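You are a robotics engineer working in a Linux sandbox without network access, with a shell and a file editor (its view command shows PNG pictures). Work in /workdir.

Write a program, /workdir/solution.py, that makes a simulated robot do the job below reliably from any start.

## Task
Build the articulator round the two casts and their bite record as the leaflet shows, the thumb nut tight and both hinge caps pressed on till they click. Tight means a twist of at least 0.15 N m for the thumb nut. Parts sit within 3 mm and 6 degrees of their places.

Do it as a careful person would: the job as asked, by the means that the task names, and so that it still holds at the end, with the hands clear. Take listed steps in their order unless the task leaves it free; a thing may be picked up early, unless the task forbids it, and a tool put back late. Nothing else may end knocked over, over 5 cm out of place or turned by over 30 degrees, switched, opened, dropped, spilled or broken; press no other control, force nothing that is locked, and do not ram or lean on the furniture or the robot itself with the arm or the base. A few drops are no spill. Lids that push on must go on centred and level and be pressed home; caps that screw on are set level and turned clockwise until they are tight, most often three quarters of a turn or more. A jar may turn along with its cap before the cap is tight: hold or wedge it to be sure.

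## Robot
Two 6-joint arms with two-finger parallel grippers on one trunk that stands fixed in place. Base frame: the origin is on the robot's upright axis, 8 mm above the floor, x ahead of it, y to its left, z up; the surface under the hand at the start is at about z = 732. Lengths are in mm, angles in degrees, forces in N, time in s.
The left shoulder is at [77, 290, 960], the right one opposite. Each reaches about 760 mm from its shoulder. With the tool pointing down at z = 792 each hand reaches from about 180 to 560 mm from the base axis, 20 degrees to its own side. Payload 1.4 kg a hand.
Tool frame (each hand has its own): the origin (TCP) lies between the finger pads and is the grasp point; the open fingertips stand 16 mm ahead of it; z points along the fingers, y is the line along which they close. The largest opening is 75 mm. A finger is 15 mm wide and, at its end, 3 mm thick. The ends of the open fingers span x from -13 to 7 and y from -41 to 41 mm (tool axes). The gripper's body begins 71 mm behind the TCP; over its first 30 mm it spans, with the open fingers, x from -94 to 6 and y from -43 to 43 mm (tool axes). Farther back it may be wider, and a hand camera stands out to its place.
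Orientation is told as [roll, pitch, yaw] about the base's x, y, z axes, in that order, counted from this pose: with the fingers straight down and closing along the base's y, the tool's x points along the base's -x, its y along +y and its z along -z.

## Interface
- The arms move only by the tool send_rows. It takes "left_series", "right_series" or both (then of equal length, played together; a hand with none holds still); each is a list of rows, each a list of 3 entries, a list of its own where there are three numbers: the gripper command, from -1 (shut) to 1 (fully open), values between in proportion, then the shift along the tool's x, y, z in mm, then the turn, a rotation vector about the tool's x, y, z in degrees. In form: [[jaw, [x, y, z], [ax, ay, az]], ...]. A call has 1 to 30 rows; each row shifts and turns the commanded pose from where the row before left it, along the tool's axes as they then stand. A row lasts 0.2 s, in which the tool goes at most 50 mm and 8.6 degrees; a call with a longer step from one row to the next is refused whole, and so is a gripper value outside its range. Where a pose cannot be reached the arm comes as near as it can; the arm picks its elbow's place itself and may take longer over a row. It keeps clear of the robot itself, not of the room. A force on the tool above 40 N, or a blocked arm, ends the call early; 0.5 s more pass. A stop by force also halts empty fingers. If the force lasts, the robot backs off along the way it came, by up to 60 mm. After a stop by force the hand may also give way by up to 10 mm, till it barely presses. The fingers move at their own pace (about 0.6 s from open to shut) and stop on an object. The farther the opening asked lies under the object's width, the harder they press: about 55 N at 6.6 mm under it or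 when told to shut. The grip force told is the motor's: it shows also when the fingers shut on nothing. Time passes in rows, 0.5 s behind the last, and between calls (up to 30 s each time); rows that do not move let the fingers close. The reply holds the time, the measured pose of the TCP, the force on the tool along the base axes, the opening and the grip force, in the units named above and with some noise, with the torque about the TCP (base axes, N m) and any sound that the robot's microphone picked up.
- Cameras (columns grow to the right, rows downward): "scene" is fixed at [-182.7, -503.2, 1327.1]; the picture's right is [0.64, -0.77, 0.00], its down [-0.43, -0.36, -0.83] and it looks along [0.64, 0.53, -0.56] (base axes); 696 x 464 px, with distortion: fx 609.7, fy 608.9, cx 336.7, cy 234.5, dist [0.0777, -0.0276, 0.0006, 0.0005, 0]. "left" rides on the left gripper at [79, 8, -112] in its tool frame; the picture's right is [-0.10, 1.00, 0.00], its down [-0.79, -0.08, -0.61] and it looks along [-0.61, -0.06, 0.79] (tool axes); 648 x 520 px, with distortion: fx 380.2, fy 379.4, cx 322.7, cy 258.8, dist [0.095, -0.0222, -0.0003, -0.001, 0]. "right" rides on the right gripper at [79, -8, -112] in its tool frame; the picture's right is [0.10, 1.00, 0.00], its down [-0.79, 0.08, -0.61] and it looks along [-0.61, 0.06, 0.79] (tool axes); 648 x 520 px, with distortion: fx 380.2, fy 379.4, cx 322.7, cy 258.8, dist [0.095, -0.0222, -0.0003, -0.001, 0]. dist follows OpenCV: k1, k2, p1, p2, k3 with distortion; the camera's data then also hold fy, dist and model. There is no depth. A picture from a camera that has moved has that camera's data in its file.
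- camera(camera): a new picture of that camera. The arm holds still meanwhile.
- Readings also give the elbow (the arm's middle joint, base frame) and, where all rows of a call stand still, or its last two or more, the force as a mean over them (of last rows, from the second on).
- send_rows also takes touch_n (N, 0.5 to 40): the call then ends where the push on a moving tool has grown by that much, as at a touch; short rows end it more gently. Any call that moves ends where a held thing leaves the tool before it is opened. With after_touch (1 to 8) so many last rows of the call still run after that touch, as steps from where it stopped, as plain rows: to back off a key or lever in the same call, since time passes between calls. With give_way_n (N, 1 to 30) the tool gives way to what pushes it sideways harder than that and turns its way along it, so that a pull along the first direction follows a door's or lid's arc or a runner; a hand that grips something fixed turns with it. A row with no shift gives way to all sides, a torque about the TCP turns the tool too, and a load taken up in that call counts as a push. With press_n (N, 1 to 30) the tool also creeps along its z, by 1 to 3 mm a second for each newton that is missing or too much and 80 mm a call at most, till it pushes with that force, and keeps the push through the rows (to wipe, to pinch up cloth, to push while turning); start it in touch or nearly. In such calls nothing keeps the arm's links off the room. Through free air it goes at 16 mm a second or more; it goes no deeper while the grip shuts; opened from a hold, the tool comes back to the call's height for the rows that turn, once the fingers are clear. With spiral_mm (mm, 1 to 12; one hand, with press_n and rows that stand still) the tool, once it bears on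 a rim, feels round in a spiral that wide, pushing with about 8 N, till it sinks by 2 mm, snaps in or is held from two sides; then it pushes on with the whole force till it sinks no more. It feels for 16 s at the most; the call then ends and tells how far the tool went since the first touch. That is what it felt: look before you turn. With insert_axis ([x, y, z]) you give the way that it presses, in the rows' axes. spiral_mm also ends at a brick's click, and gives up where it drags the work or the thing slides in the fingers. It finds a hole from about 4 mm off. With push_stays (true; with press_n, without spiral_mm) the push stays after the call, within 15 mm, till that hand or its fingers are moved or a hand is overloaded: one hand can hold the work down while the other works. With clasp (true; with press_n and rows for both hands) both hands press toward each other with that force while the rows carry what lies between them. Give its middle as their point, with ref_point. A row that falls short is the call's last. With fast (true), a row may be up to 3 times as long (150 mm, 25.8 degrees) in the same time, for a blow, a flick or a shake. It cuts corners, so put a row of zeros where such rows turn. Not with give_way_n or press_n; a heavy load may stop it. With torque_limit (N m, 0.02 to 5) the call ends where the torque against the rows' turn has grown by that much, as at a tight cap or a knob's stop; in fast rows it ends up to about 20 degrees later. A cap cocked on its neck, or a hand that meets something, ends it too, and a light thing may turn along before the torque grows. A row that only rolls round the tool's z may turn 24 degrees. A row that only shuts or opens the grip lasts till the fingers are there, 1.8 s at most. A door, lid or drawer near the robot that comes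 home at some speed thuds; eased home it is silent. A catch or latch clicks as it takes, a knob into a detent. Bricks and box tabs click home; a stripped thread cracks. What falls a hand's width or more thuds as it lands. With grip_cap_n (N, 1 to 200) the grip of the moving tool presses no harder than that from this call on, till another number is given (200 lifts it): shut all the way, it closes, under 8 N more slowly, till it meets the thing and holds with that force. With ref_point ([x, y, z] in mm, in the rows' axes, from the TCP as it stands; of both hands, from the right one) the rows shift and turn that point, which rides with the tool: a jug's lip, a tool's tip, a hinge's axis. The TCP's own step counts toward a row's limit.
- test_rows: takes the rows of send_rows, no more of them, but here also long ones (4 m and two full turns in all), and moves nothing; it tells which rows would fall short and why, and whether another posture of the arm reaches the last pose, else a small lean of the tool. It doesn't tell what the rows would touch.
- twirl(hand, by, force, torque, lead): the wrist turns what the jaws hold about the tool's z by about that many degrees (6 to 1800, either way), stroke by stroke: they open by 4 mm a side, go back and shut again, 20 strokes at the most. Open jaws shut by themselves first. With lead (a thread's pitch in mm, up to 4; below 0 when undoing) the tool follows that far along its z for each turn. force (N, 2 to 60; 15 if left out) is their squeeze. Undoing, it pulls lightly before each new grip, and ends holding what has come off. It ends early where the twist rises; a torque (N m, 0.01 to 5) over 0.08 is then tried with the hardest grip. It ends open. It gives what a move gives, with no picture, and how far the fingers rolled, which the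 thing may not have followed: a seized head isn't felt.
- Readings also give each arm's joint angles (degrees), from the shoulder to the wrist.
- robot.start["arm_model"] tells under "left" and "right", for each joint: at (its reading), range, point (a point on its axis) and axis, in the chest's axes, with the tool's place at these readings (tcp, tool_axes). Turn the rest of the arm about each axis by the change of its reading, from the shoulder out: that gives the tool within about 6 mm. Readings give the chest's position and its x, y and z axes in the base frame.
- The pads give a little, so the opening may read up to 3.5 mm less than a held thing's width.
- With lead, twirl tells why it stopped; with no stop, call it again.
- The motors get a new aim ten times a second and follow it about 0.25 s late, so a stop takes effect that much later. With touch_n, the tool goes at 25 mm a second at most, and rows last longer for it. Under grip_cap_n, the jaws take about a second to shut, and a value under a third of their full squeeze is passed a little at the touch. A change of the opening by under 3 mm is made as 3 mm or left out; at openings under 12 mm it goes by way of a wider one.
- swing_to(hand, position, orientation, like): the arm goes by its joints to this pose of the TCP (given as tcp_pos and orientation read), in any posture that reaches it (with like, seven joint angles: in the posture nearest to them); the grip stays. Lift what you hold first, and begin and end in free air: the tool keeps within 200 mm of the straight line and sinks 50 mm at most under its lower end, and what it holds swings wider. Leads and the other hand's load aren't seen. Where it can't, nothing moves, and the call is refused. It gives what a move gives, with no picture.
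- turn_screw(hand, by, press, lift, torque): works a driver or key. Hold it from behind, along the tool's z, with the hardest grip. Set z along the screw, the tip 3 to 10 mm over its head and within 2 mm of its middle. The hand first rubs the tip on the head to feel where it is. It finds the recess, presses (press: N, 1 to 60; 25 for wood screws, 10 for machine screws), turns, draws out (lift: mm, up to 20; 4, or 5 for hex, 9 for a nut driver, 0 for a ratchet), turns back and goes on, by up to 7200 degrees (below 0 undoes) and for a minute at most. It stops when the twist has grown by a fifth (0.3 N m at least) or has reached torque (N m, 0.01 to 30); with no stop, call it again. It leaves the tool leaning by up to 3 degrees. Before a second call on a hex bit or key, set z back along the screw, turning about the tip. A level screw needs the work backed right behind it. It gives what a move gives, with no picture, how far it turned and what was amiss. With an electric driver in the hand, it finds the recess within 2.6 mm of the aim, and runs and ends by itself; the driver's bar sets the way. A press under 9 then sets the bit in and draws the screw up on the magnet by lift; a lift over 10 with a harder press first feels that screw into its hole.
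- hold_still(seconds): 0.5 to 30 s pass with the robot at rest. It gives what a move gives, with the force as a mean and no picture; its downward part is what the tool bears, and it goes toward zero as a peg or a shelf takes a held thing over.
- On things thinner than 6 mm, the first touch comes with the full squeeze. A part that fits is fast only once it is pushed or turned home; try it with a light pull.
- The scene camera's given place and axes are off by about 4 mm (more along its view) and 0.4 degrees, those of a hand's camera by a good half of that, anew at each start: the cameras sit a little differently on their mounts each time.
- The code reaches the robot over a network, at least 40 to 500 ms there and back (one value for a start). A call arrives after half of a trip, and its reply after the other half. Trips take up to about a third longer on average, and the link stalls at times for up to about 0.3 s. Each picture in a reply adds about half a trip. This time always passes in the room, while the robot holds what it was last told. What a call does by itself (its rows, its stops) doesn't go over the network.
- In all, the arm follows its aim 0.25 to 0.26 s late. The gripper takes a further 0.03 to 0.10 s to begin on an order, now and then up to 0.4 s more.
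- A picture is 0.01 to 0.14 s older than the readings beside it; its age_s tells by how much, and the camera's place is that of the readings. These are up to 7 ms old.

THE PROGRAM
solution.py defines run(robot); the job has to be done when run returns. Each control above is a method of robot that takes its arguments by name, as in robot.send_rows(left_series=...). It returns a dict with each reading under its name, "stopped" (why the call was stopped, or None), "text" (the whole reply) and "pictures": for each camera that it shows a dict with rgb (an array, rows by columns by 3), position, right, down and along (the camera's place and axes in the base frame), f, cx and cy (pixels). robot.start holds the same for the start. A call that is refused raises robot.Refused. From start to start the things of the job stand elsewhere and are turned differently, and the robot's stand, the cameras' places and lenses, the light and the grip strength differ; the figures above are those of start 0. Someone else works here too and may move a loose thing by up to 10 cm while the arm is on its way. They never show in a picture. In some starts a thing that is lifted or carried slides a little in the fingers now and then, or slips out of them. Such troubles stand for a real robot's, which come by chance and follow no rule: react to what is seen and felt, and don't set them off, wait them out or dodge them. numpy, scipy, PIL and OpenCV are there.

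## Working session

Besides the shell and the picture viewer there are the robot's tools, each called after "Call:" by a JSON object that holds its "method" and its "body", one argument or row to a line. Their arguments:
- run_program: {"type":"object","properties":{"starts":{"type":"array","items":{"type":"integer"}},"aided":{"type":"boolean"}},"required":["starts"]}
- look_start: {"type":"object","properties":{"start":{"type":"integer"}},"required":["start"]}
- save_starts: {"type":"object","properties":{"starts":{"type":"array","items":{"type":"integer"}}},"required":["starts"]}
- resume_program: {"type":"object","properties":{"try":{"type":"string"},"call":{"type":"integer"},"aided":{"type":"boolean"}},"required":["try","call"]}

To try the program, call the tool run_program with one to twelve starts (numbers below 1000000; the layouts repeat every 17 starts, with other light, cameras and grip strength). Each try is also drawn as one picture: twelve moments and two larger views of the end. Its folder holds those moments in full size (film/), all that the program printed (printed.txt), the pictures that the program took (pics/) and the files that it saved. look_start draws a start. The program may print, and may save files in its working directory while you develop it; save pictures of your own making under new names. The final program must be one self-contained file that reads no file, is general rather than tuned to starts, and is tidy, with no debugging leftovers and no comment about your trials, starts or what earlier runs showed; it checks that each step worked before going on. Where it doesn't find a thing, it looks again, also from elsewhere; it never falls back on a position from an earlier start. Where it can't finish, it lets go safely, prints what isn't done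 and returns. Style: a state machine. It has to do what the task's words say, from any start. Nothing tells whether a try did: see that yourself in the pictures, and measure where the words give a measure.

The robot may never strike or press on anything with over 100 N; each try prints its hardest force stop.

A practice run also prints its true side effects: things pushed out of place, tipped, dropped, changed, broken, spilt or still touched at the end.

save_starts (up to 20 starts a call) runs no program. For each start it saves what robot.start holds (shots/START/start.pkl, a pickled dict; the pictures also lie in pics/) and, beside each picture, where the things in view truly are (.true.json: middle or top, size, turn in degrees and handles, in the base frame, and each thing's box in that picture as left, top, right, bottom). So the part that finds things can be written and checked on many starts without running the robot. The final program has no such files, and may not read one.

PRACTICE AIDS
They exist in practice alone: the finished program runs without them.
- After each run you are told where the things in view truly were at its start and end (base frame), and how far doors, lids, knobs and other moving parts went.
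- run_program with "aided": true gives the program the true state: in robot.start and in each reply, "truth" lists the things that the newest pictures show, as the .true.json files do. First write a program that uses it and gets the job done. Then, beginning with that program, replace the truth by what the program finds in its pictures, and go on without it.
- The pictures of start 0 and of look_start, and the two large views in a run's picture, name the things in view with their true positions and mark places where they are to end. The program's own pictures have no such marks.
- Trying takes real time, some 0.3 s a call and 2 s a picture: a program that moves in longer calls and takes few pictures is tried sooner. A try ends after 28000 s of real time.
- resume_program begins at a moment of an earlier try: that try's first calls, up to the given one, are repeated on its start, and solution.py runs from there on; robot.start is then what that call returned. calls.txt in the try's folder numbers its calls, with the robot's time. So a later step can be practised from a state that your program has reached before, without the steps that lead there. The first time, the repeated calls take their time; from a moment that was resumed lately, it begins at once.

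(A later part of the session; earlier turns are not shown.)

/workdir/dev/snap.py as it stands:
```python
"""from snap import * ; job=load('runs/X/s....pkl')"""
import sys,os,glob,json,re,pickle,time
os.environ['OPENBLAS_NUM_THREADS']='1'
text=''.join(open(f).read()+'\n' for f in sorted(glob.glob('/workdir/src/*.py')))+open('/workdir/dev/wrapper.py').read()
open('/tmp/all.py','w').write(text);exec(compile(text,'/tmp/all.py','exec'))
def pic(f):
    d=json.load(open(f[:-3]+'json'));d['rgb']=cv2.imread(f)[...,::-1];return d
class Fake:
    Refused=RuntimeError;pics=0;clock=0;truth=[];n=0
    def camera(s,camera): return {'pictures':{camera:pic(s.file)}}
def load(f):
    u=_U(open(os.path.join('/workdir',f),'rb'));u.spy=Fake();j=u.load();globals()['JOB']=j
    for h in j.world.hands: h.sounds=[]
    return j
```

```bash
cd /workdir && cat src/h_world.py
```

```text
# ---------------------------------------------------------------------------
# Finding the things and keeping track of them
# ---------------------------------------------------------------------------

MODEL_ERROR = spread(0.15, 0.1)
CAMERA_ERROR = spread(0.5, 0.15)
ANYWHERE = spread([40, 40, 0.15], [0.15, 0.15, 15])
NUDGED = spread([4, 4, 0.1], [0.1, 0.1, 5])
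PLAY = spread([1.5, 1.5, 0.5], [0.8, 0.8, 2])
SLID = spread(3, 5)
TUMBLED = spread(5, [10, 10, 6])
SLIDING = spread([6, 0.3, 7], [1.5, 9, 1.5])
LEVEL = np.linalg.inv(spread([1e3, 1e3, 0.6], [0.9, 0.9, 1e3]))
GOOD_FIT = 0.5


def carried(doubt, frame):
    """A doubt about a frame, in the axes that the frame is given in."""
    return adjoint(frame) @ doubt @ adjoint(frame).T


def in_fingers(rest, doubt):
    return carried(doubt, inverse(rest) @ pose(PAD))


def about_middle(shape, rest, doubt):
    return carried(doubt, pose(shape.middle, rest[:3, :3].T))


class Thing(Node):
    def __init__(self, belief, name, kind, seat=(0, 0, 0), base=None):
        self.name, self.kind, self.shape, self.seat, self.base = name, kind, kind.shape, pose(seat), base
        self.found = self.fallen = self.set_on = self.fastened = False
        self.lead_over_twins = 0.0
        self.mishaps = collections.Counter()
        super().__init__(belief, None, np.eye(4), np.zeros((6, 6)))

    def attach(self, parent, rest, doubt):
        super().attach(parent, rest, self.possible(doubt))

    def possible(self, doubt):
        """A round thing's turn about its own axis neither shows nor matters."""
        keep = np.array([1, 1, 1, 1, 1, self.kind.period != ROUND])
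        return doubt * keep * keep[:, None]

    def unsettle(self):
        self.belief.loosen(self, self.slack, 1.0)

    @property
    def slack(self):
        """How it may have moved unnoticed."""
        standing = self.parent.parent is None and not self.fallen
        return self.possible(PLAY if self.done else about_middle(self.shape, self.rest, NUDGED) if standing else SLID)

    @property
    def middle(self):
        return apply(self.placed, self.shape.middle)

    @property
    def done(self):
        return self.set_on and (self.fastened or self.kind not in (NUT, CAP))

    @property
    def meeting(self):
        """The point of it at which it meets what it goes onto."""
        return self.kind.lead + max(self.base.seat[2, 3] - self.seat[2, 3], 0) * UP

    def centred(self, at):
        """The pose, shifted onto the middle of what the part goes onto."""
        return shifted(at, apply(self.base.placed @ inverse(self.base.seat) @ self.seat - at, self.meeting) * [1, 1, 0])

    def misfit(self, place):
        """The shift of its middle, its turn and its tilt, counted from a place."""
        off = inverse(place) @ self.placed
        turn = 0.0 if self.kind.period == ROUND else wrap(yaw_of(off), self.kind.period)
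        return self.middle - apply(place, self.shape.middle), turn, tilt_of(off)

    def sits(self, place, limits):
        shift, turn, tilt = self.misfit(place)
        if self.kind in (NUT, CAP) and not self.fastened:
            shift, tilt = (shift - np.clip(shift[2], 0, self.kind.proud - 1) * UP) * [0.45, 0.45, 1], tilt / 2
        return norm(shift) < limits[0] and np.hypot(turn, tilt) < limits[1]

    def turns(self, first=0.0):
        return np.array([upright(0, 0, 0, first + yaw) for yaw in np.arange(0, 360, self.kind.period)])


class World:
    def __init__(self, robot):
        self.robot, self.belief = robot, Belief()
        self.bench = Node(self.belief, None, pose((0, 0, 738)), spread([0, 0, 15], [0.03, 0.03, 0]))
        self.left, self.right = self.hands = [Hand(robot, self.belief, name) for name in SIDE]
        self.left.other, self.right.other = self.right, self.left
        self.frame, self.leaflet, self.stand = fixtures = [
            Thing(self.belief, *named) for named in (("frame", FRAME), ("leaflet", LEAFLET), ("stand", STAND))]
        self.named = {thing.name: thing for thing in fixtures}
        for name, kind, seat, base in STEPS:
            self.named[name] = Thing(self.belief, name, kind, seat, self.named[base])
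        self.things = list(self.named.values())
        self.parts = self.things[len(fixtures):]
        self.site = None

    def study_fingers(self, hand):
        """Finds how the camera sits on its mount from the outlines of the fingers."""
        fit = Fit(hand.picture(), finger_outlines(hand.gap), *self.belief.expect(hand.camera, hand.tool), reach=20)
        if fit.score > GOOD_FIT:
            self.belief.learn(hand.camera, hand.tool, fit.at, fit.information, fit.pull)

    def look(self, hand):
        sight = Sight(self, hand, hand.picture())
        sight.study()
        return sight

    def settle(self, part, placed):
        """Takes a part that has fallen to be where it was found."""
        parent = next((holder for holder, place in self.sockets(part)
                       if norm(apply(placed - holder.placed @ place, part.kind.lead) * [1, 1, 0.4]) < 8
                       and tilt_of(placed) < 20), self.bench)
        part.attach(parent, inverse(parent.placed) @ placed, spread(1.5, 2))
        part.found = part.fallen = True

    def laid_down(self, part):
        """The pose that the part would sink into if it leant on nothing."""
        down = min(part.shape.footings, key=lambda down: part.placed[2, :3] @ down)
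        tip = Rotation.align_vectors([-UP], [part.placed[:3, :3] @ down])[0].as_matrix()
        return shifted(part.shape.lying(tip @ part.placed[:3, :3]), (*part.middle[:2], self.bench.placed[2, 3]))

    def sockets(self, part):
        """What the part can be stuck into, and where."""
        holes = [(self.stand, turn @ pose(IN_STAND[part.name])) for turn in self.stand.turns() if part.name in IN_STAND]
        return holes + [(self.frame, other.seat) for other in self.parts if other.kind is part.kind]

    def solids(self, but):
        return [planes for thing in self.things if thing.found and but not in (thing, thing.parent)
                for planes in screens_of(thing.shape, thing.placed)]

    def vacant(self, thing, position):
        """Whether the thing could lie there: over the bench, and not where another thing is."""
        return self.on_bench(position) and outside(self.solids(thing), position) > 2

    def jostle(self, share=0.1):
        """The frame and all that is on it may have shifted under a touch, but seated parts stay level and together."""
        self.belief.loosen(self.frame, NUDGED / 200, 1.0)
        for part in self.parts:
            if part.parent is self.frame:
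                self.belief.loosen(part, part.possible(share * PLAY), 1.0)
            if part.done:
                self.belief.learn(self.frame, part, upright(*part.rest[:2, 3], part.seat[2, 3], yaw_of(part.rest)), LEVEL)
                sideways = adjoint(pose(-part.meeting))[:2] / part.kind.play
                self.belief.learn(part.base, part, inverse(part.base.placed) @ part.centred(part.placed), sideways.T @ sideways)

    def place_of(self, part):
        """Where the leaflet draws the part."""
        return self.frame.placed @ part.seat

    def seat_of(self, part):
        return part.centred(self.place_of(part))

    def on_bench(self, positions):
        if self.site is None:
            return (np.abs(positions[..., :2] - [500, 0]) < [250, 400]).all(-1)
        return (np.abs(apply(inverse(self.site), positions)[..., :2] - [75, -25]) < [295, 495]).all(-1)


class Sight:
    """What one picture tells of the world."""

    def __init__(self, world, hand, view):
        self.world, self.belief, self.hand, self.camera, self.view = world, world.belief, hand, hand.camera, view
        self.eye, self.gripper = hand.camera.placed, gripper_shape(round(hand.gap))
        self.confirmed, self.screened = [], []

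    def study(self):
        """Learns from the surest fits first, so that they guide the others."""
        world = self.world
        fits = {thing: self.fit(thing) for thing in world.things if thing.found and self.in_view(thing)}
        for thing in sorted(fits, key=lambda thing: -fits[thing].score * min(fits[thing].support, 40) ** 0.25):
            if fits[thing].seen > 0.15:
                self.track(thing)
        self.screened = [thing for thing, fit in fits.items() if fit.seen < 0.25]
        for thing in world.things:
            if not (thing.found or thing.fallen or thing.name in IN_STAND) and (thing is world.frame or world.frame.parent):
                self.find(thing)

    def in_view(self, thing):
        middle = apply(inverse(self.eye), thing.middle)
        return middle[2] > 30 and norm(middle[:2]) - thing.shape.radius < middle[2]

    def screens(self, thing, at):
        """The solids that may hide the thing, in the camera's axes."""
        screens = screens_of(self.gripper, inverse(self.camera.rest))
        middle, back, other_hand = apply(at, thing.shape.middle), inverse(self.eye), self.hand.other
        others = [(other.shape, at @ other.rest if other.parent is thing else back @ other.placed)
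                  for other in self.world.things if other is not thing and other.found]
        for shape, other_at in others + [(gripper_shape(round(other_hand.gap)), back @ other_hand.tool.placed)]:
            there = apply(other_at, shape.middle)
            if norm(unit(there) - unit(middle)) < shape.radius / norm(there) + thing.shape.radius / norm(middle) + 0.05:
                screens += screens_of(shape, other_at)
        return screens

    def fit(self, thing, slack=None):
        expected, doubt = self.belief.expect(self.camera, thing)
        return self.fit_near(thing, expected, doubt if slack is None else 3 * doubt + slack)

    def fit_near(self, thing, expected, doubt):
        """The best fit within the doubt, by way of a search where that spans more than a few pixels."""
        shape, view, doubt, screens = thing.shape, self.view, doubt + MODEL_ERROR, self.screens(thing, expected)
        fits = [Fit(view, shape, expected, doubt, screens, 5)]
        if fits[0].seen > 0.15 and fits[0].score < 0.93:
            blur, guesses = fits[0].outline.variants(expected, doubt)
            if blur > 2:
                starts = search(view, shape, guesses, screens, 2 * int(min(1.5 * blur + 2, 45)), thing.kind.colour, 2)
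                fits += [Fit(view, shape, expected, doubt, screens, 6, start) for _, start in starts]
        return max(fits, key=lambda fit: fit.merit)

    def track(self, thing):
        fit = self.fit(thing)
        loose, held = thing.parent is self.world.bench, thing.parent is self.hand.tool
        if fit.seen > 0.35 and (fit.score < 0.8 or held):
            slack = thing.possible(in_fingers(thing.rest, SLIDING)) if held else thing.slack
            moved = self.fit_slidden(thing, slack) if held else self.fit(thing, slack)
            if moved.merit > fit.merit + 0.08 and moved.score > GOOD_FIT + 0.05 and moved.seen > 0.3:
                self.belief.loosen(thing, slack, 1.0)
                fit = moved
        if fit.score > GOOD_FIT and fit.seen > 0.2:
            self.learn(thing, fit)
        elif loose and fit.seen > 0.5 and fit.score < 0.3 and thing is not self.world.leaflet:
            thing.found = False
        if thing.kind.twins and loose and fit.score > 0.35 and fit.seen > 0.2:
            self.tell_from_twins(thing, fit.at)

    def tell_from_twins(self, thing, at):
        """Adds up the evidence, picture by picture, for the pose against those that look much like it."""
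        own, *others = (Fit(self.view, thing.shape, at @ twin, 10 * MODEL_ERROR, self.screens(thing, at @ twin), 4).evidence
                        for twin in (np.eye(4), *thing.kind.twins))
        thing.lead_over_twins = leads = 0.8 * thing.lead_over_twins + own - np.array(others)
        if leads.min() < 0:
            thing.attach(thing.parent, thing.rest @ thing.kind.twins[leads.argmin()], NUDGED / 4)
            thing.lead_over_twins = -leads.min()

    def fit_slidden(self, thing, slack):
        """A held thing slides down along the pads and turns about the line between them."""
        expected, doubt = self.belief.expect(self.camera, thing)
        screens, down = self.screens(thing, expected), self.hand.tool.placed[2, :3] * [-1, 0, -1]
        guesses = [inverse(self.camera.rest) @ pose(PAD, rot("y", turn)) @ pose(slide * down - PAD) @ thing.rest
                   for turn in (-36, -27, -19, -12, -7, -3, 0, 3, 7, 12, 19, 27, 36) for slide in range(-4, 21, 4)]
        starts = [start for _, start in search(self.view, thing.shape, guesses, screens, 8, thing.kind.colour, 4)]
        fits = [Fit(self.view, thing.shape, expected, doubt + slack + MODEL_ERROR, screens, 6, start)
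                for start in starts + [expected]]
        return max(fits, key=lambda fit: fit.merit)

    def learn(self, thing, fit):
        error = MODEL_ERROR * (100 if thing is self.world.leaflet else 1)
        self.belief.learn(self.camera, thing, fit.at, fit.information, fit.pull, error)
        self.eye = self.camera.placed
        self.confirmed.append(thing)

    def find(self, thing):
        """Looks for a thing that stands upright anywhere on the bench."""
        world, finds = self.world, []
        bench, doubt = self.belief.expect(self.camera, world.bench)
        for rest in self.proposals(thing)[:10]:
            prior = carried(doubt, inverse(rest)) + thing.possible(ANYWHERE) + MODEL_ERROR
            fit = Fit(self.view, thing.shape, bench @ rest, prior, self.screens(thing, bench @ rest), 8)
            score, seen = (0.45, 0.2) if thing is world.leaflet else (0.6, 0.6)
            if fit.score > score and fit.seen > seen and self.coloured(thing, fit):
                finds.append((fit, rest))
        if not finds:
            return
        fit, rest = max(finds, key=lambda find: find[0].score)
        thing.attach(world.bench, rest, ANYWHERE)
        thing.found, thing.lead_over_twins = True, 0.0
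        self.learn(thing, fit)
        if thing.kind.twins:
            self.tell_from_twins(thing, fit.at)
        if world.site is None:
            world.site = thing.placed
        if thing is world.stand:
            self.fill_stand()

    def coloured(self, thing, fit):
        inner = (fit.outline.pixels - 3 * fit.outline.normals)[fit.outline.contour]
        return not thing.kind.colour or self.view.sample(inner[None], self.view.colour(thing.kind.colour)).mean() > 0.3

    def proposals(self, thing, stances=(np.eye(4),), floors=(0,)):
        """Poses, at these heights over the bench, in which the thing would fit the picture, the likeliest first."""
        world, shape, found = self.world, thing.shape, []
        bench, reach = inverse(self.eye) @ world.bench.placed, 16 + 2 * int(min(shape.radius / 12, 14))
        spots = self.behind_frame if thing is world.leaflet else self.blobs if thing.kind.colour else self.sweep
        for stance in stances:
            for rests in spots(thing, bench, stance, floors):
                guesses = [bench @ rest @ stance for rest in rests]
                for score, start in search(self.view, shape, guesses, self.screens(thing, guesses[0]), reach, thing.kind.colour, 3):
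                    start = start @ inverse(stance)
                    position = self.on_plane(bench, start[:3, 3], rests[0][2, 3])
                    found.append((score, upright(*position, yaw_of(inverse(bench) @ start)) @ stance))
        return [rest for _, rest in sorted(found, key=lambda item: -item[0])]

    def explain(self, but):
        """Marks the gripper and the edges of all known things in the view."""
        known = self.gripper_mask()
        for thing in self.world.things:
            if thing.found and thing is not but:
                at = inverse(self.eye) @ thing.placed
                outline = Outline(self.view, thing.shape, at, self.screens(thing, at), None)
                half = outline.normals[:, ::-1] * [1, -1] * outline.length[:, None] / 2
                dashes = np.stack([outline.pixels - half, outline.pixels + half], 1).round().astype(np.int32)
                cv2.polylines(known, dashes, False, 1, 8 if thing is self.world.leaflet else 4)
        self.view.explain(known)

    def strokes(self):
        """The rays to both ends of each straight edge in the picture that is not explained."""
        view = self.view
        ends = cv2.createLineSegmentDetector().detect(cv2.cvtColor(view.rgb, cv2.COLOR_RGB2GRAY))[0].reshape(-1, 2, 2)
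        explained = view.sample(np.linspace(ends[:, 0], ends[:, 1], 12), view.explained).mean(0) > 0.7
        return view.rays(ends).reshape(-1, 2, 3)[(norm(ends[:, 0] - ends[:, 1]) > 20) & ~explained] @ self.eye[:3, :3].T

    def support(self, points):
        """How clearly the picture shows an edge along each column of points."""
        pixels = self.view.project(apply(inverse(self.eye), points))
        bins = direction_bins((pixels[-1] - pixels[0])[:, ::-1] * [1, -1])
        x, y = np.clip(pixels.round().astype(int), -1, [self.view.width, self.view.height]).T + SEARCH_PAD
        return np.array(self.view.edges)[bins[:, None], y, x].mean(1)

    def gripper_mask(self):
        mask = np.zeros(self.view.rgb.shape[:2], np.uint8)
        for corners in self.gripper.corners:
            hull = cv2.convexHull(self.view.project(apply(inverse(self.camera.rest), corners)).astype(np.int32))
            cv2.polylines(cv2.fillConvexPoly(mask, hull, 1), [hull], True, 1, 9)
        return mask

    def fill_stand(self):
        """The posts and the pin stand in the stand's holes; each is confirmed before it is gripped."""
        world = self.world
        nearer = min(world.stand.turns(), key=lambda turn: norm(apply(world.stand.placed @ turn, IN_STAND["left post"])
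                                                                - world.frame.middle))
        for name, hole in IN_STAND.items():
            thing = world.named[name]
            if thing.parent in (None, world.stand):
                lean = 2.0 if thing.kind is PIN else 0.5
                thing.attach(world.stand, nearer @ pose(hole), spread([0.4, 0.4, 0.3], [lean, lean, 1.5]))
                thing.found = True

    @staticmethod
    def on_plane(bench, ray, height):
        """Where a ray meets the level plane at a height over the bench, in the bench's axes."""
        eye, way = inverse(bench)[:3, 3], ray @ bench[:3, :3]
        return eye + way * (height - eye[2]) / min(way[2], -1e-6)

    def behind_frame(self, *_):
        site = inverse(self.world.bench.placed) @ self.world.site
        yield [site @ upright(x, y, 0, yaw) for x in range(190, 320, 30) for y in range(-120, 121, 40) for yaw in (-4, 0, 4)]

    def blobs(self, thing, bench, stance, floors):
        """For each patch of the thing's colour and size, the ways in which it might lie there."""
        world, shape = self.world, thing.shape
        mask = (self.view.colour(thing.kind.colour) > 0.5) * (1 - self.gripper_mask())
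        mask = cv2.morphologyEx(mask, cv2.MORPH_OPEN, np.ones((3, 3), np.uint8))
        _, _, stats, centres = cv2.connectedComponentsWithStats(mask)
        middle, solids, found = apply(stance, shape.middle)[2], world.solids(thing), []
        for area, ray in zip(stats[1:, cv2.CC_STAT_AREA], self.view.rays(centres)[1:]):
            for floor in floors:
                position = self.on_plane(bench, ray, floor + middle)
                size = shape.radius * self.view.focal[0] / max(apply(bench, position)[2], 1)
                there = apply(world.bench.placed, position)
                if 0.3 < area / size ** 2 < 5 and world.vacant(thing, there):
                    if not floor or outside(solids, there - middle * UP) < 8:
                        yaws = thing.kind.yaws(stance, 15 if shape.radius < 60 else 7.5)
                        found.append((-area, [upright(*position[:2], floor, yaw) for yaw in yaws]))
        return [rests for _, rests in sorted(found, key=lambda item: item[0])[:8]]

    def sweep(self, thing, bench, *_, cell=1.5):
        """The likeliest places of a flat thing's outline, in the picture redrawn as if taken from straight above."""
        middle = thing.shape.middle[2]
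        y, x = np.mgrid[-560:660:cell, 180:860:cell].astype(np.float32)
        pixels = self.view.project(apply(bench, np.stack([x, y, np.full_like(x, 2 * middle)], -1)))
        rows, columns = np.nonzero(self.view.inside(pixels))
        if not len(rows):
            return []
        window = np.s_[rows.min():rows.max() + 1, columns.min():columns.max() + 1]
        x, y, pixels = x[window], y[window], pixels[window]
        shown = padded(self.view.inside(pixels).astype(np.float32), 0)
        maps = [layer * shown for layer in edge_maps(self.view.sample(pixels))]
        points, _, outward, _, contour = thing.shape.seen_from(1e4 * UP + 1)
        chosen = np.flatnonzero(contour)[::max(1, contour.sum() // 60)]
        found = []
        for yaw in np.arange(0, thing.kind.period, 4):
            turn = rot("z", yaw).T
            offsets = np.round(points[chosen] @ turn / cell).astype(int) + SEARCH_PAD
            score = sum(maps[b][row:row + x.shape[0]:2, column:column + x.shape[1]:2]
                        for b, (column, row, _) in zip(direction_bins(outward[chosen] @ turn), offsets))
            _, top, _, (column, row) = cv2.minMaxLoc(score)
            position = np.array([x[2 * row, 2 * column], y[2 * row, 2 * column], middle])
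            if top > 0.4 * len(chosen) and self.world.vacant(thing, apply(self.world.bench.placed, position)):
                found.append((-top, [upright(*position[:2], 0, yaw)]))
        return [rests for _, rests in sorted(found, key=lambda item: item[0])[:4]]
```

```bash
cd /workdir && sed -n 1,330p src/j_job.py
```

```text
# ---------------------------------------------------------------------------
# The job: each state does one thing, checks it, and names the state to follow
# ---------------------------------------------------------------------------

VIEWPOINTS = ((330, 90, 1005, 0, 15), (380, 60, 1010, 0, 28), (290, 80, 990, 0, 0), (290, 300, 990, 0, 0),
              (370, 290, 1030, 0, 27), (400, 370, 1030, 20, 20))
NEAR, FAR = (150, 210), (270, 220, 170)             # mm between the fingers and what the camera looks at
PECKS = ((0, 0), (0, 0), (0.9, 0), (-0.9, 0), (0, 0.9), (0, -0.9), (0, 0), (1.2, 1.2), (-1.2, -1.2), (-1.2, 1.2), (1.2, -1.2))
DIP = np.array([0, 0.45, 0, 0, 0, 0])
WITH_PLAY = (LOWER_CAST, RECORD, UPPER_CAST, ARM, NUT, CAP)
WELL_SEATED, JUST_SEATED = (2.2, 4.0), (3.0, 6.0)   # mm and degrees
MOST_SETBACKS, MOST_VISITS = 10, 60
MOST_TURNS, MOST_RETIGHTENINGS = 10, 3
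BEARING_DOWN, DRAWING = 8.0, 4.0                    # N
BINDING, TIGHT = 0.17, 0.42                         # N m as read, of which about 0.1 is the joints' friction


class Job:
    def __init__(self, robot):
        self.robot, self.world = robot, World(robot)
        self.hand = self.world.left
        self.part = self.move = self.touch = self.stroke = None
        self.retightenings = 0
        self.visits, self.setbacks, self.silent_presses = (collections.Counter() for _ in range(3))

    def run(self):
        state = self.prepare
        while state:
            self.visits[state.__name__, self.part] += 1
            if self.visits[state.__name__, self.part] > MOST_VISITS:
                state = self.finish
            try:
                self.listen()
                state = state()
            except (Setback, self.robot.Refused) as trouble:
                print(f"{state.__name__}, {self.part.name if self.part else 'bench'}: {trouble}")
                self.setbacks[self.part] += 1
                if state in (self.approach, self.grip, self.insert):
                    self.part.mishaps[self.move.hand, self.move.grip, self.move.tilt] += 1.5
                state = self.recover if self.setbacks[self.part] <= MOST_SETBACKS + 3 else self.finish

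    # What is at hand

    @property
    def due(self):
        return next((part for part in self.world.parts if not part.done), None)

    @property
    def held(self):
        return self.part if self.part and self.part.parent is self.hand.tool else None

    @property
    def emptied(self):
        return self.held and self.hand.gap < self.move.grip.width / 3

    @property
    def target(self):
        if self.move.stopover:
            return self.move.stopover[0].placed @ self.move.stopover[1]
        return self.world.seat_of(self.part)

    @property
    def mouth(self):
        return self.mouth_of(self.move.stopover[0] if self.move.stopover else self.world.frame)

    @property
    def lead(self):
        return apply(self.part.rest, self.part.kind.lead)

    @property
    def lead_in_view(self):
        _, down, along = apply(inverse(self.hand.camera.rest), self.lead)
        return abs(down) < 0.58 * along

    @property
    def height(self):
        return self.height_over(self.target)

    @property
    def skew(self):
        """How far the upper cast is turned against the arm."""
        return wrap(yaw_of(self.world.named["upper cast"].placed) - yaw_of(self.world.named["arm"].placed))

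    @property
    def askew(self):
        return abs(self.skew) > 2.8 and self.retightenings < MOST_RETIGHTENINGS

    def mouth_of(self, holder):
        return {self.world.bench: 0, self.world.stand: 25}.get(holder, self.part.kind.mouth)

    def height_over(self, place):
        return apply(self.part.placed - place, self.part.kind.lead)[2]

    def holding_at(self, height, aside=(0, 0)):
        return shifted(self.target, (*aside, height)) @ inverse(self.part.rest)

    def listen(self):
        """A cap clicks as it goes home, and pops as it comes off."""
        caps = [part for part in self.world.parts if part.kind is CAP]
        while self.hand.sounds:
            clicked = self.hand.sounds.pop(0) != "pop"
            if self.part in caps:
                self.part.fastened = clicked
            elif not clicked:
                for cap in caps:
                    cap.fastened = False

    def accept(self):
        part = self.part
        limits = WELL_SEATED if self.setbacks[part] < 2 else JUST_SEATED
        part.set_on = part.parent is self.world.frame and (part.fastened or part.sits(self.world.seat_of(part), limits))
        return part.set_on

    # Movements

    def travel(self, hand, joints):
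        hand.synchronise()
        if np.abs(joints - hand.joints).max() > 1:
            held = self.held if hand is self.hand else None
            for leg in Room(self.world, hand, [held], other_joints=hand.other.joints).way(joints, held):
                hand.follow(leg)

    def go_to(self, tool):
        self.travel(self.hand, self.hand.joints_for(tool))

    def take_over(self, hand, opening):
        self.travel(hand.other, PARKED)
        self.hand = hand
        if hand.opening != opening:
            hand.set_jaws(opening)

    def rise(self, by):
        self.hand.follow(self.hand.line(self.hand.joints, Room(self.world, self.hand).above(self.hand.tool.placed, by, 0), 6))

    def watch(self, complaint):
        """Complains unless the part shows where it should be, or something stands in front of it."""
        sight = self.world.look(self.hand)
        if self.part not in sight.confirmed + sight.screened or self.emptied:
            raise Setback(complaint)

    def look_round(self, point, distances=NEAR):
        for hand in (self.hand, self.hand.other):
            for tool in Room(self.world, hand).vantages(point, distances):
                self.take_over(hand, WIDE_OPEN)
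                self.go_to(tool)
                yield self.world.look(hand)

    def look_from_aside(self):
        """Only the free hand's camera shows well how the held part lies along the other camera's line of sight."""
        other, lead = self.hand.other, apply(self.part.placed, self.part.kind.lead)
        self.world.belief.loosen(self.part, self.part.possible(in_fingers(self.part.rest, SLIDING / 50)), 1.0)
        with contextlib.suppress(Setback):
            for tool in Room(self.world, other, other_joints=self.hand.joints).vantages(lead, NEAR):
                self.travel(other, other.joints_for(tool))
                self.world.look(other)
        self.travel(other, PARKED)

    def track_down(self, sights):
        """Where the sights seem to show the part fallen, looks closer; tells whether it is there."""
        world, part = self.world, self.part
        placed = Hunt(world, part, sights).find()
        if placed is not None:
            placed = Hunt(world, part, sights + list(self.look_round(apply(placed, part.shape.middle)))).confirm(placed)
        if placed is not None and not part.found:
            world.settle(part, placed)
        return part.found

    def touch_down(self):
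        """Sets the shut fingers' tips on the part; gives the point of them that bears."""
        def tips(above):
            return touching(touch.attitude, self.part.middle + touch.spot + above * UP)

        touch, hand, tip = self.touch, self.touch.hand, fingertip(self.touch.attitude)
        self.take_over(hand, HALF_OPEN)
        self.go_to(tips(16))
        self.watch("it is not under the fingers")
        hand.set_jaws(0, 30)
        hand.settle(tips(5), tip, slack=1.5)
        for above in (1, -1.5):
            hand.creep(tips(above), tip, free=False)
        return tip

    def lift_off(self):
        self.hand.relax()
        self.rise(20)
        self.hand.set_jaws(HALF_OPEN)

    def take_hold(self):
        """From now on the part rides with the tool; the fingers have squared and centred it."""
        part, move, tool = self.part, self.move, self.hand.tool
        missed = to_twist(inverse(tool.placed @ pose(PAD)) @ part.placed @ move.pick @ pose(PAD))
        rest = pose(PAD) @ from_twist(missed * [1, 0, 1, 0, 1, 0]) @ pose(-PAD) @ inverse(move.place)
        move.origin = part.parent, part.rest @ move.pick @ inverse(move.place)
        part.attach(tool, rest, in_fingers(rest, spread([0.6, 0.4, 0.5], [0.7, 1.5, 0.8])))

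    def give_up_hold(self):
        parent = self.move.stopover[0] if self.move.stopover else self.world.frame
        self.part.attach(parent, inverse(parent.placed) @ self.part.placed, spread([0.6, 0.6, 1.0], 1.2))

    def set_down(self):
        """Lowers the held part onto whatever lies under it."""
        room, skin = Room(self.world, self.hand, [self.part]), apply(self.part.placed, self.part.shape.skin)
        drop = next((drop for drop in range(0, 400, 2) if room.distances(skin - drop * UP).min() < 1), 0)
        self.hand.synchronise()
        self.hand.glide(shifted(self.hand.tool.placed, -drop * UP), free=False)

    def align(self, gate, aside):
        """Poises the part so that a dip of the shoulder alone takes it through the height gate."""
        def poised():
            return hand.tool_at(hand.joints_for(self.holding_at(gate, aside)) - DIP)

        hand = self.hand
        for _ in range(3):
            off = hand.missing(poised(), self.lead)
            hand.settle(poised(), self.lead, 1 if norm(off[:3]) < 6 else 3)
            if norm(off[:3]) < 6 and norm(off[3:]) < np.radians(2):
                return
            self.watch("it is not seen in the fingers")

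    def lower(self, gate, aside):
        """Goes down in steps, the smallest where the part may meet something, and pushes only where it stops."""
        push, goal, lowest = 0.0, gate - 1, self.height
        while push < 6 and self.height > -4 and not self.part.fastened:
            self.hand.creep(self.holding_at(goal, aside), self.lead, -push * UP, free=False)
            self.listen()
            push, lowest = push + 2.5 if lowest - self.height < 1 else 0, min(lowest, self.height)
            goal = self.height - (5 if self.part.kind.proud + 2 < self.height < self.mouth - 4 else 2.5)
        self.hand.relax()
        self.world.jostle()

    def centre(self, watched, offset=np.eye(4)):
        """Eases what the fingers hold, with more force where it sticks, till the watched parts lie about their places."""
        hand, force = self.hand, NO_FORCE
        for clear in (1, 1.2, 2, 2.5, 3, 3):
            shifts, turns, _ = zip(*(part.misfit(self.world.frame.placed @ offset @ part.seat) for part in watched))
            shift, middle = np.mean(shifts, 0), np.mean([part.middle for part in watched], 0)
            if norm(shift[:2]) < 1 and abs(turns[0]) < min(2, 100 / watched[0].shape.radius):
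                break
            lift = np.clip(clear - shift[2], 0, 2)
            goal = pose(middle - shift * [1, 1, 0] + lift * UP, rot("z", -turns[0])) @ pose(-middle) @ hand.tool.placed
            hand.creep(goal, PAD, force, free=False)
            if not self.held:
                force = np.clip(force + hand.missing(goal, PAD)[:3] * [0.7, 0.7, 0], -5, 5)
                hand.relax()
            self.world.jostle(0.3)
            self.world.look(hand)

    # States: finding and fetching

    def prepare(self):
        for hand in self.world.hands:
            self.travel(hand, PARKED)
            for opening in (WIDE_OPEN / 2, WIDE_OPEN):
                hand.set_jaws(opening)
                self.world.study_fingers(hand)
        return self.survey

    def survey(self):
        swing = (0, -15, 15, -28)[self.visits["search", self.world.frame]]
        for hand in self.world.hands:
            self.take_over(hand, WIDE_OPEN)
            side = SIDE[hand.name]
            for x, y, z, yaw, tilt in VIEWPOINTS:
                self.go_to(pose((x, side * y, z), rot("z", side * (yaw + swing)) @ rot("y", -tilt) @ DOWNWARD))
                self.world.look(hand)
        return self.choose

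    def choose(self):
        """A part that is missing is sought at once, and again when its turn has come."""
        world = self.world
        missing = (thing for thing in (world.frame, *world.parts) if not thing.found)
        self.part = next((thing for thing in missing if thing is world.frame or not self.visits["search", thing]), self.due)
        if self.part is None:
            return self.inspect
        if not self.part.found:
            return self.search
        if not self.part.set_on:
            return self.look_ahead
        return self.reach_nut if self.part.kind is NUT else self.press

    def look_ahead(self):
        """A loose part that the growing articulator would wall in is put aside beforehand."""
        world = self.world
        for i, part in enumerate(world.parts):
            if part.found and part.parent is world.bench and part is not self.part:
                later = Planner(world, part, to_come=world.parts[:i])
                if cheapest(later.picks) > 12:
                    picks = Planner(world, part).picks
                    self.move = cheapest(picks) < cheapest(later.picks) - 6 and later.next_move(picks)
                    if self.move:
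                        self.part = part
                        return self.approach
        return self.plan

    def plan(self):
        self.move = Planner(self.world, self.part).next_move()
        return self.approach if self.move else self.make_room

    def make_room(self):
        """No grasp serves: the part is drawn to where one does, or else a part that is in the way is put aside."""
        world, part = self.world, self.part
        self.touch = Planner(world, part).drag()
        if self.touch:
            return self.draw
        loose = [other for other in world.parts if other.found and not other.set_on and other is not part]
        nearest = sorted(loose, key=lambda other: norm(other.middle - part.middle))[:3]
        for others in (others for count in (1, 2, 3) for others in itertools.combinations(nearest, count)):
            without = Planner(world, part, others)
            if without.picks or without.drag():
                planner = Planner(world, others[0])
                self.move = planner.picks and planner.next_move(planner.picks)
                if self.move:
                    self.part = others[0]
                    return self.approach
        raise Setback("no grasp takes it to its seat")

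    def draw(self):
        part, tip = self.part, self.touch_down()
        hand, start = self.hand, self.hand.tool.placed
        hand.lean([hand.joints], DRAWING, tip)
        hand.follow(hand.line(hand.joints, hand.joints_for(shifted(hand.tool.placed, self.touch.shift)), 4), -DRAWING * UP, tip, False)
        drawn = shifted(part.placed, apply(hand.tool.placed - start, tip) * [1, 1, 0])
        part.rest = inverse(part.parent.placed) @ drawn
        part.unsettle()
        self.lift_off()
        self.watch("it did not follow the fingers")
        return self.choose

    def approach(self):
        part, move = self.part, self.move
```

```bash
cd /workdir && sed -n 330,612p src/j_job.py
```

```text
        part, move = self.part, self.move
        self.take_over(move.hand, move.grip.opening)
        planned = part.placed
        self.go_to(shifted(planned @ move.pick, hover(part.shape, planned, planned @ move.pick) * UP))
        self.watch("it is no longer there")
        change = to_twist(inverse(planned @ move.pick) @ part.placed @ move.pick)
        return self.choose if norm(change[:3]) > 6 or norm(change[3:]) > np.radians(8) else self.grip

    def grip(self):
        part, move, hand = self.part, self.move, self.hand
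        clear = hover(part.shape, part.placed, part.placed @ move.pick)
        hand.settle(shifted(part.placed @ move.pick, (clear - 2) * UP), slack=4)
        hand.glide(shifted(part.placed @ move.pick, 5 * UP), 6)
        self.watch("it is not between the fingers")
        if norm(hand.missing(part.placed @ move.pick, PAD)[[0, 1, 5]] * [1, 1, 30]) > 12:
            raise Setback("it has moved")
        hand.settle(part.placed @ move.pick, slack=1.2)
        if norm(hand.missing(part.placed @ move.pick, PAD)[:3]) > 4:
            raise Setback("the fingers do not get round it")
        hand.set_jaws(0, part.kind.squeeze)
        if not -5 < hand.gap - move.grip.width < 4:
            raise Setback(f"the fingers closed to {hand.gap} mm")
        self.take_hold()
        return self.lift

    def lift(self):
        holder, rest = self.move.origin
        self.rise(np.clip(self.mouth_of(holder) + 25 - self.height_over(holder.placed @ rest), 10, 120))
        self.watch("it did not come up with the fingers")
        return self.carry if self.height_over(holder.placed @ rest) > self.mouth_of(holder) + 12 else self.lift

    def carry(self):
        part, move = self.part, self.move
        slide = to_twist(pose(-PAD) @ part.rest @ move.place @ pose(PAD))
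        if norm(slide * [1, 1, 1, 40, 40, 40]) > 5:
            if Room(self.world, self.hand, [part]).cost(self.holding_at(0), self.mouth + 15, move.grip.opening) > 14:
                return self.turn_back
        return self.bring

    def turn_back(self):
        """The part is put down to be gripped anew."""
        self.move.stopover = Planner(self.world, self.part).resting_place(self.move)
        return self.bring

    def bring(self):
        self.go_to(self.holding_at(self.mouth + 15))
        self.watch("it is not seen in the fingers")
        if not (self.world.frame.found or self.move.stopover):
            raise Setback("the frame is not where it was")
        off = self.hand.missing(self.holding_at(self.mouth + 15), self.lead)
        return self.insert if norm(off * [1, 1, 1, 80, 80, 80]) < 12 else self.carry

    # States: fitting

    def insert(self):
        gate = self.mouth
        for tried, aside in enumerate(PECKS):
            if (tried or not self.lead_in_view) and not any(aside):
                self.look_from_aside()
            self.align(gate, aside)
            self.lower(gate, aside)
            self.watch("it is not seen in the fingers")
            if self.height < self.part.kind.proud:
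                return self.release if self.move.stopover or self.part.fastened else self.true_up
            gate = min(self.height, self.mouth)
        raise Setback("it does not go in")

    def true_up(self):
        if self.part.kind in WITH_PLAY:
            self.centre([self.part])
        return self.release

    def release(self):
        self.give_up_hold()
        self.hand.set_jaws(self.move.grip.opening)
        self.rise(hover(self.part.shape, self.part.placed, self.hand.tool.placed))
        return self.verify

    def verify(self):
        part = self.part
        self.world.jostle(0.5)
        if part in self.world.look(self.hand).confirmed and (self.move.stopover or self.accept()):
            return self.choose
        self.world.belief.loosen(part, part.possible(PLAY), 1.0)
        if not sum(part in sight.confirmed for sight in itertools.islice(self.look_round(part.middle), 2)):
            raise Setback("it is not where it was put")
        if not (self.move.stopover or self.accept()):
            raise Setback("it does not sit right")
        return self.choose

    # States: fastening

    def reach_nut(self):
        self.stroke = stroke = Planner(self.world, self.part).stroke()
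        self.take_over(stroke.hand, stroke.opening)
        self.go_to(stroke.tool(self.part.middle + 24 * UP, stroke.halfway))
        self.watch("it is not on the stud")
        self.hand.glide(stroke.tool(self.part.middle + 4 * UP, stroke.halfway))
        return self.grip_nut

    def grip_nut(self):
        nut, hand, stroke = self.part, self.hand, self.stroke
        yaw = stroke.halfway if nut.fastened else stroke.first - 2 * STROKE_STEP
        hand.follow(stroke.arc(nut.middle + 2 * UP, yaw))
        self.world.jostle()
        self.world.belief.loosen(nut, spread([0, 0, 0.6], 0), 1.0)
        self.watch("it is not on the stud")
        hand.settle(stroke.tool(nut.middle + 1.0 * UP, yaw), slack=2)
        hand.set_jaws(0, nut.kind.squeeze / (2 if nut.fastened else 1))
        if not -4 < hand.gap - nut.kind.grips[0].width < 4:
            raise Setback(f"the fingers closed to {hand.gap} mm")
        if not nut.fastened:
            return self.straighten_cast
        return self.slacken if self.askew else self.centre_arm

    def straighten_cast(self):
        """As long as nothing bears down on it, the upper cast turns along with the nut."""
        stroke = self.stroke
        middle = stroke.middle
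        for lift in (1, 2, 3):
            self.world.jostle(0.5)
            self.world.look(self.hand)
            if -0.5 < self.skew < 3:
                break
            self.hand.follow(stroke.arc(middle + lift * UP, stroke.yaw + 1.3 * (1.5 - self.skew)), free=False)
        return self.tighten

    def tighten(self):
        """Turns on step by step, reading the twist, till the stroke ends or the nut stands against the full twist."""
        nut, hand, stroke = self.part, self.hand, self.stroke
        path = np.array([hand.joints] + stroke.drawn_arc(self.world.place_of(nut)))
        ways = np.tanh((path[np.minimum(np.arange(len(path)) + 8, len(path) - 1)] - np.roll(path, 1, 0)) / 0.02)
        at, twist, wary, firm = 0, 0.0, 0, 0
        hand.lean([hand.joints], BEARING_DOWN)
        while at < len(path) - 1 and not nut.fastened:
            steps = (8, 16, 24) if not wary else (4,) if twist < TIGHT else (1,)
            stops = np.unique(np.minimum(at + np.array(steps), len(path) - 1))
            hand.squeeze = 60 if wary else nut.kind.squeeze
            hand.lean(path[stops] + hand.friction_at(path[at]) * ways[stops], BEARING_DOWN, twist=max(twist - 0.1, 0))
            at, twist = stops[-1], hand.reading("torque")[2]
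            wary = 4 if twist > BINDING else max(wary - 1, 0)
            firm = firm + (3 if twist > TIGHT else 1) if twist > TIGHT - 0.07 else 0
            nut.fastened = firm >= 6
        hand.relax()
        return self.centre_arm if nut.fastened else self.open_nut

    def open_nut(self):
        self.hand.set_jaws(self.stroke.opening)
        self.stroke.turned += max(self.stroke.first - self.stroke.yaw, 90)
        if self.stroke.turned > MOST_TURNS * 360 and not self.part.fastened:
            self.part.set_on = False
            raise Setback("it does not get tight")
        return self.grip_nut

    def slacken(self):
        """Undoes the nut just enough for the upper cast to come free of the arm."""
        stroke = self.stroke
        self.part.fastened = False
        self.retightenings += 1
        self.hand.squeeze = 60
        self.hand.follow(stroke.arc(stroke.middle + 0.5 * UP, stroke.yaw + 36), free=False)
        self.world.jostle()
        return self.straighten_cast

    def centre_arm(self):
        """The tight nut is a handle for the arm and the upper cast, whose teeth can also push the bite record back."""
        record, *top = (self.world.named[name] for name in ("bite record", "arm", "upper cast"))
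        self.world.jostle(0.5)
        self.world.look(self.hand)
        if self.askew:
            return self.open_nut
        for overshoot in (1.5, 2.3, 3.1):
            stray = max(apply(record.rest - record.seat, [(0, 0, 0), (-22, 0, 0)])[:, :2], key=norm)
            if norm(stray) > 1.6:
                x, y = -overshoot * unit(stray)
                self.centre(top, upright(x, 1.15 * y, 0, -y))
        self.centre(top, upright(0, 0, 0, -self.skew / 6))
        self.hand.set_jaws(self.stroke.opening)
        self.rise(24)
        self.world.jostle()
        self.watch("it is not on the stud")
        return self.choose

    def press(self):
        """Presses the cap with the shut fingers' tips, harder and harder till it clicks."""
        self.touch = min(Planner(self.world, self.part).touches(np.zeros(3)), key=lambda touch: touch.cost, default=None)
        if not self.touch:
            raise Setback("neither hand gets at it")
        tip = self.touch_down()
        for force in range(6, 36, 4):
            self.hand.lean([self.hand.joints], force, tip)
            self.listen()
            if self.part.fastened:
                break
        self.lift_off()
        return self.check_cap

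    def check_cap(self):
        """A cap that gives no click when pressed again, but stands no higher than its seat, has clicked unheard."""
        cap = self.part
        self.world.jostle(0.5)
        self.world.belief.loosen(cap, spread([0, 0, 1.5], 0), 1.0)
        self.watch("it is not on its post")
        self.silent_presses[cap] += not cap.fastened
        if not cap.fastened and self.silent_presses[cap] % 2 == 0:
            cap.fastened = cap.set_on = cap.misfit(self.world.seat_of(cap))[0][2] < 1.3
        if not cap.fastened:
            raise Setback("it did not click")
        return self.choose

    def inspect(self):
        world = self.world
        world.jostle()
        for _ in self.look_round(apply(world.frame.placed, (9, 0, 70))):
            pass
        movable = [part for part in world.parts if part.kind in (RECORD, UPPER_CAST, ARM, NUT, CAP, PIN)]
        if self.visits["inspect", None] > 3 or all(part.sits(world.place_of(part), WELL_SEATED) for part in movable):
            return self.finish
        self.part = world.named["thumb nut"]
        return self.reach_nut

    # States: setbacks and the end

    def recover(self):
        part, hand, world = self.part, self.hand, self.world
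        hand.synchronise()
        if self.held and not self.emptied:
            self.rise(np.clip(self.mouth + 15 - self.height, 10, 100))
            world.belief.loosen(part, part.possible(SLID), 1.0)
            world.look(hand)
            return self.carry if self.setbacks[part] % 2 and world.frame.found else self.turn_back
        if self.held:
            part.attach(world.bench, inverse(world.bench.placed) @ part.placed, ANYWHERE)
            part.found, part.fallen = False, True
        if hand.opening == 0:
            hand.set_jaws(hand.gap + SPARE_OPENING)
        self.rise(30)
        return self.look_again if self.setbacks[part] <= MOST_SETBACKS else self.finish

    def look_again(self):
        sought = self.part
        if sought and sought.found:
            sought.unsettle()
            if not any(sought in sight.confirmed for sight in self.look_round(sought.middle)):
                sought.found = sought.set_on = sought.fastened = False
        return self.choose

    def search(self):
        """Looks round where the thing last was, and from there on all over the bench."""
        world, sought = self.world, self.part
        if world.site is None:
            return self.prepare if self.visits["search", sought] < 4 else self.finish
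        last = np.r_[(sought if sought.parent else world.frame).middle[:2], world.bench.placed[2, 3]]
        spots = apply(world.site, list(itertools.product((-110, 60, 230), range(-420, 421, 168), [0])))
        for spot in (last, *spots[np.argsort(norm(spots - last))]):
            sights = list(itertools.takewhile(lambda _: not sought.found, self.look_round(spot, FAR)))
            if sought.found or (sought.parent and sought is not world.frame and self.track_down(sights)):
                return self.choose
        print(f"the {sought.name} is nowhere to be seen")
        return self.choose if self.visits["search", sought] < 3 else self.finish

    def finish(self):
        with contextlib.suppress(Setback, self.robot.Refused):
            if self.held:
                self.set_down()
        for hand in (self.hand, self.hand.other):
            try:
                if hand.opening == 0:
                    hand.set_jaws(hand.gap + SPARE_OPENING)
                self.travel(hand, PARKED)
            except (Setback, self.robot.Refused) as trouble:
                print(f"the {hand.name} hand is not clear: {trouble}")
        for part in self.world.parts:
            if not part.set_on:
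                print(f"not done: the {part.name} is not fitted")
            elif not part.done:
                print(f"not done: the {part.name} is not fastened")
            elif not part.sits(self.world.place_of(part), JUST_SEATED):
                print(f"not done: the {part.name} sits off its place")


def run(robot):
    Job(robot).run()
```

```bash
cd /workdir && ls runs/037_start36 | head -30; ls runs/037_start36 | wc -l; ls runs/037_start36/pics | head -30; cat dev/story.sh; dev/story.sh 037_start36 | head -30; cat dev/survey_test.py; cat dev/drops.py
```

```text
calls.pkl
calls.txt
film
film.png
log.txt
pics
printed.txt
s0039_choose.pkl
s0039_search.pkl
s0055_choose.pkl
s0055_search.pkl
s0196_choose.pkl
s0208_lift.pkl
s0214_insert.pkl
s0228_choose.pkl
s0238_lift.pkl
s0244_insert.pkl
s0263_choose.pkl
s0268_choose.pkl
s0275_lift.pkl
s0281_insert.pkl
s0300_choose.pkl
s0300_search.pkl
s0437_choose.pkl
s0437_search.pkl
solution.py
start.pkl
v0014.jpg
v0016.jpg
v0019.jpg
248
000_left.json
000_left.png
000_right.json
000_right.png
000_scene.json
000_scene.png
005_left.json
005_left.png
007_left.json
007_left.png
013_right.json
013_right.png
015_right.json
015_right.png
018_left.json
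018_left.png
020_left.json
020_left.png
024_left.json
024_left.png
028_left.json
028_left.png
030_left.json
030_left.png
033_left.json
033_left.png
037_right.json
037_right.png
039_right.json
039_right.png
#!/bin/bash
# story.sh run [pattern]: compact list of plans, searches and setbacks
grep -E "^(SEARCH|TURN_BACK|DRAW)|SETBACK|  now |cost [0-9]" /workdir/runs/$1/log.txt | sed -E 's/Grip\(width=([0-9]+).*yaw=([0-9.]+), cost=[0-9.]+\)/w\1 y\2/; s/ t=[0-9]+ cpu/ cpu/; s/SETBACK Setback/!!/; s/ +/ /g' | cut -c1-90 | uniq -c | sed -E 's/^ +1 //' | tr '\n' '|'; echo
SEARCH incisal table #39 cpu=14| now True [359.22 178.2 767.08] tilt 0|SEARCH bite record #55 cpu=27| now False [351.12 334.27 754.74] tilt 0| incisal table left w30 y0.0 tilt 0 cost 0.0 | mounting plate left w54 y0.0 tilt 12 cost 0.3 | lower cast left w57 y270 tilt 12 cost 2.0 | lower cast left w57 y270 tilt 12 cost 1.9 |SEARCH bite record #300 cpu=90| now False [350.16 335.08 752.38] tilt 0|SEARCH bite record #437 cpu=130| now False [350.03 335.12 751.73] tilt 0|
"""survey_test.py runs... : replays prepare + survey; prints what is missing or wrong, and the plate's lead over its twin"""
from drops import *
import snap
for d in sys.argv[1:]:
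    d=os.path.join('/workdir',d);calls=pickle.load(open(d+'/calls.pkl','rb'));log_=open(d+'/log.txt').read()
    n0,n1=(int(re.search(k+r' .*?#(\d+)',log_)[1]) for k in ('SURVEY','CHOOSE'))
    files=[f for f in sorted(glob.glob(d+'/pics/*.png'),key=lambda f:int(os.path.basename(f).split('_')[0])) if '/000_' not in f]
    r=Fake();r.start=pickle.load(open(d+'/start.pkl','rb'));r.start['pictures']={h:pic(d+'/pics/000_%s.png'%h) for h in SIDE}
    w=World(r);k=0;T=[];leads=[];p=w.named['mounting plate']
    for i,(what,a,rep) in enumerate(calls[:n1]):
        if what!='camera': getattr(w,a.get('hand') or ('left' if 'left_series' in a else 'right')).take(rep);continue
        r.file=files[k];k+=1;h=getattr(w,a['camera']);T+=rep.get('truth',[])
        if i<n0: w.study_fingers(h);continue
        s=Sight(w,h,h.picture());s.fits={};s.learned={};snap._study(s)
        t=[x for c in calls for x in c[2].get('truth',[]) if 'leaflet' in x['name']][:1]
        if w.leaflet in s.fits and s.fits[w.leaflet].seen>.2 and t: leads.append(round(np.min(w.leaflet.lead_over_twins)*(1 if norm((w.leaflet.middle-t[0]['centre'])[:2])<40 else -1)))
    bad=[] if w.leaflet.found and t and norm((w.leaflet.middle-t[0]['centre'])[:2])<25 else ['LEAFLET',w.leaflet.found,t and (w.leaflet.middle-t[0]['centre']).round()]
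    for q in w.parts:
        t=min([x for x in T if x['name']==TRUE[q.name]],key=lambda x:norm(x['centre']-q.middle),default=None)
        if not q.found: bad.append('no '+q.name)
        elif t and (norm((t['centre']-q.middle)[:2])>25 or (q.kind.period!=ROUND and abs(wrap(yaw_of(q.placed)-90-t['yaw'],q.kind.period))>5)): bad.append('WRONG '+q.name)
    print(d[-11:],leads,bad,flush=True)
"""list of the drop cases of run 024: (run, call, part name, [(call, hand, file, truth)])"""
from snap import *
TRUE={'incisal table':'incisal table','mounting plate':'mounting plate','lower cast':'yellow lower cast','bite record':'bite record','upper cast':'green upper cast','left post':'fork post','right post':'fork post','arm':'articulator arm','thumb nut':'thumb nut','left cap':'hinge cap','right cap':'hinge cap','incisal pin':'incisal pin'}
def sights(f,limit=2):
    """replays the calls after a snapshot; yields (job, Sight, truth list, call)"""
    d=os.path.dirname(f);n=int(os.path.basename(f)[1:5]);calls=pickle.load(open(d+'/calls.pkl','rb'))
    first=int(open(d+'/log.txt').readline().split('#')[1].split()[0])
    files=[f for f in sorted(glob.glob(d+'/pics/*.png'),key=lambda f:int(os.path.basename(f).split('_')[0])) if '/000_' not in f]
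    files=files[-sum(c[0]=='camera' for c in calls):]
    j=load(f);w=j.world;k=sum(c[0]=='camera' for c in calls[:n-first]);got=0
    for i,(what,a,rep) in list(enumerate(calls))[n-first:]:
        w.robot.n=first+i+1
        if what!='camera': getattr(w,a.get('hand') or ('left' if 'left_series' in a else 'right')).take(rep);continue
        w.robot.file=files[k];k+=1;h=getattr(w,a['camera']);yield j,Sight(w,h,h.picture()),rep.get('truth',[]),first+i+1
        got+=1
        if got==limit: return
```

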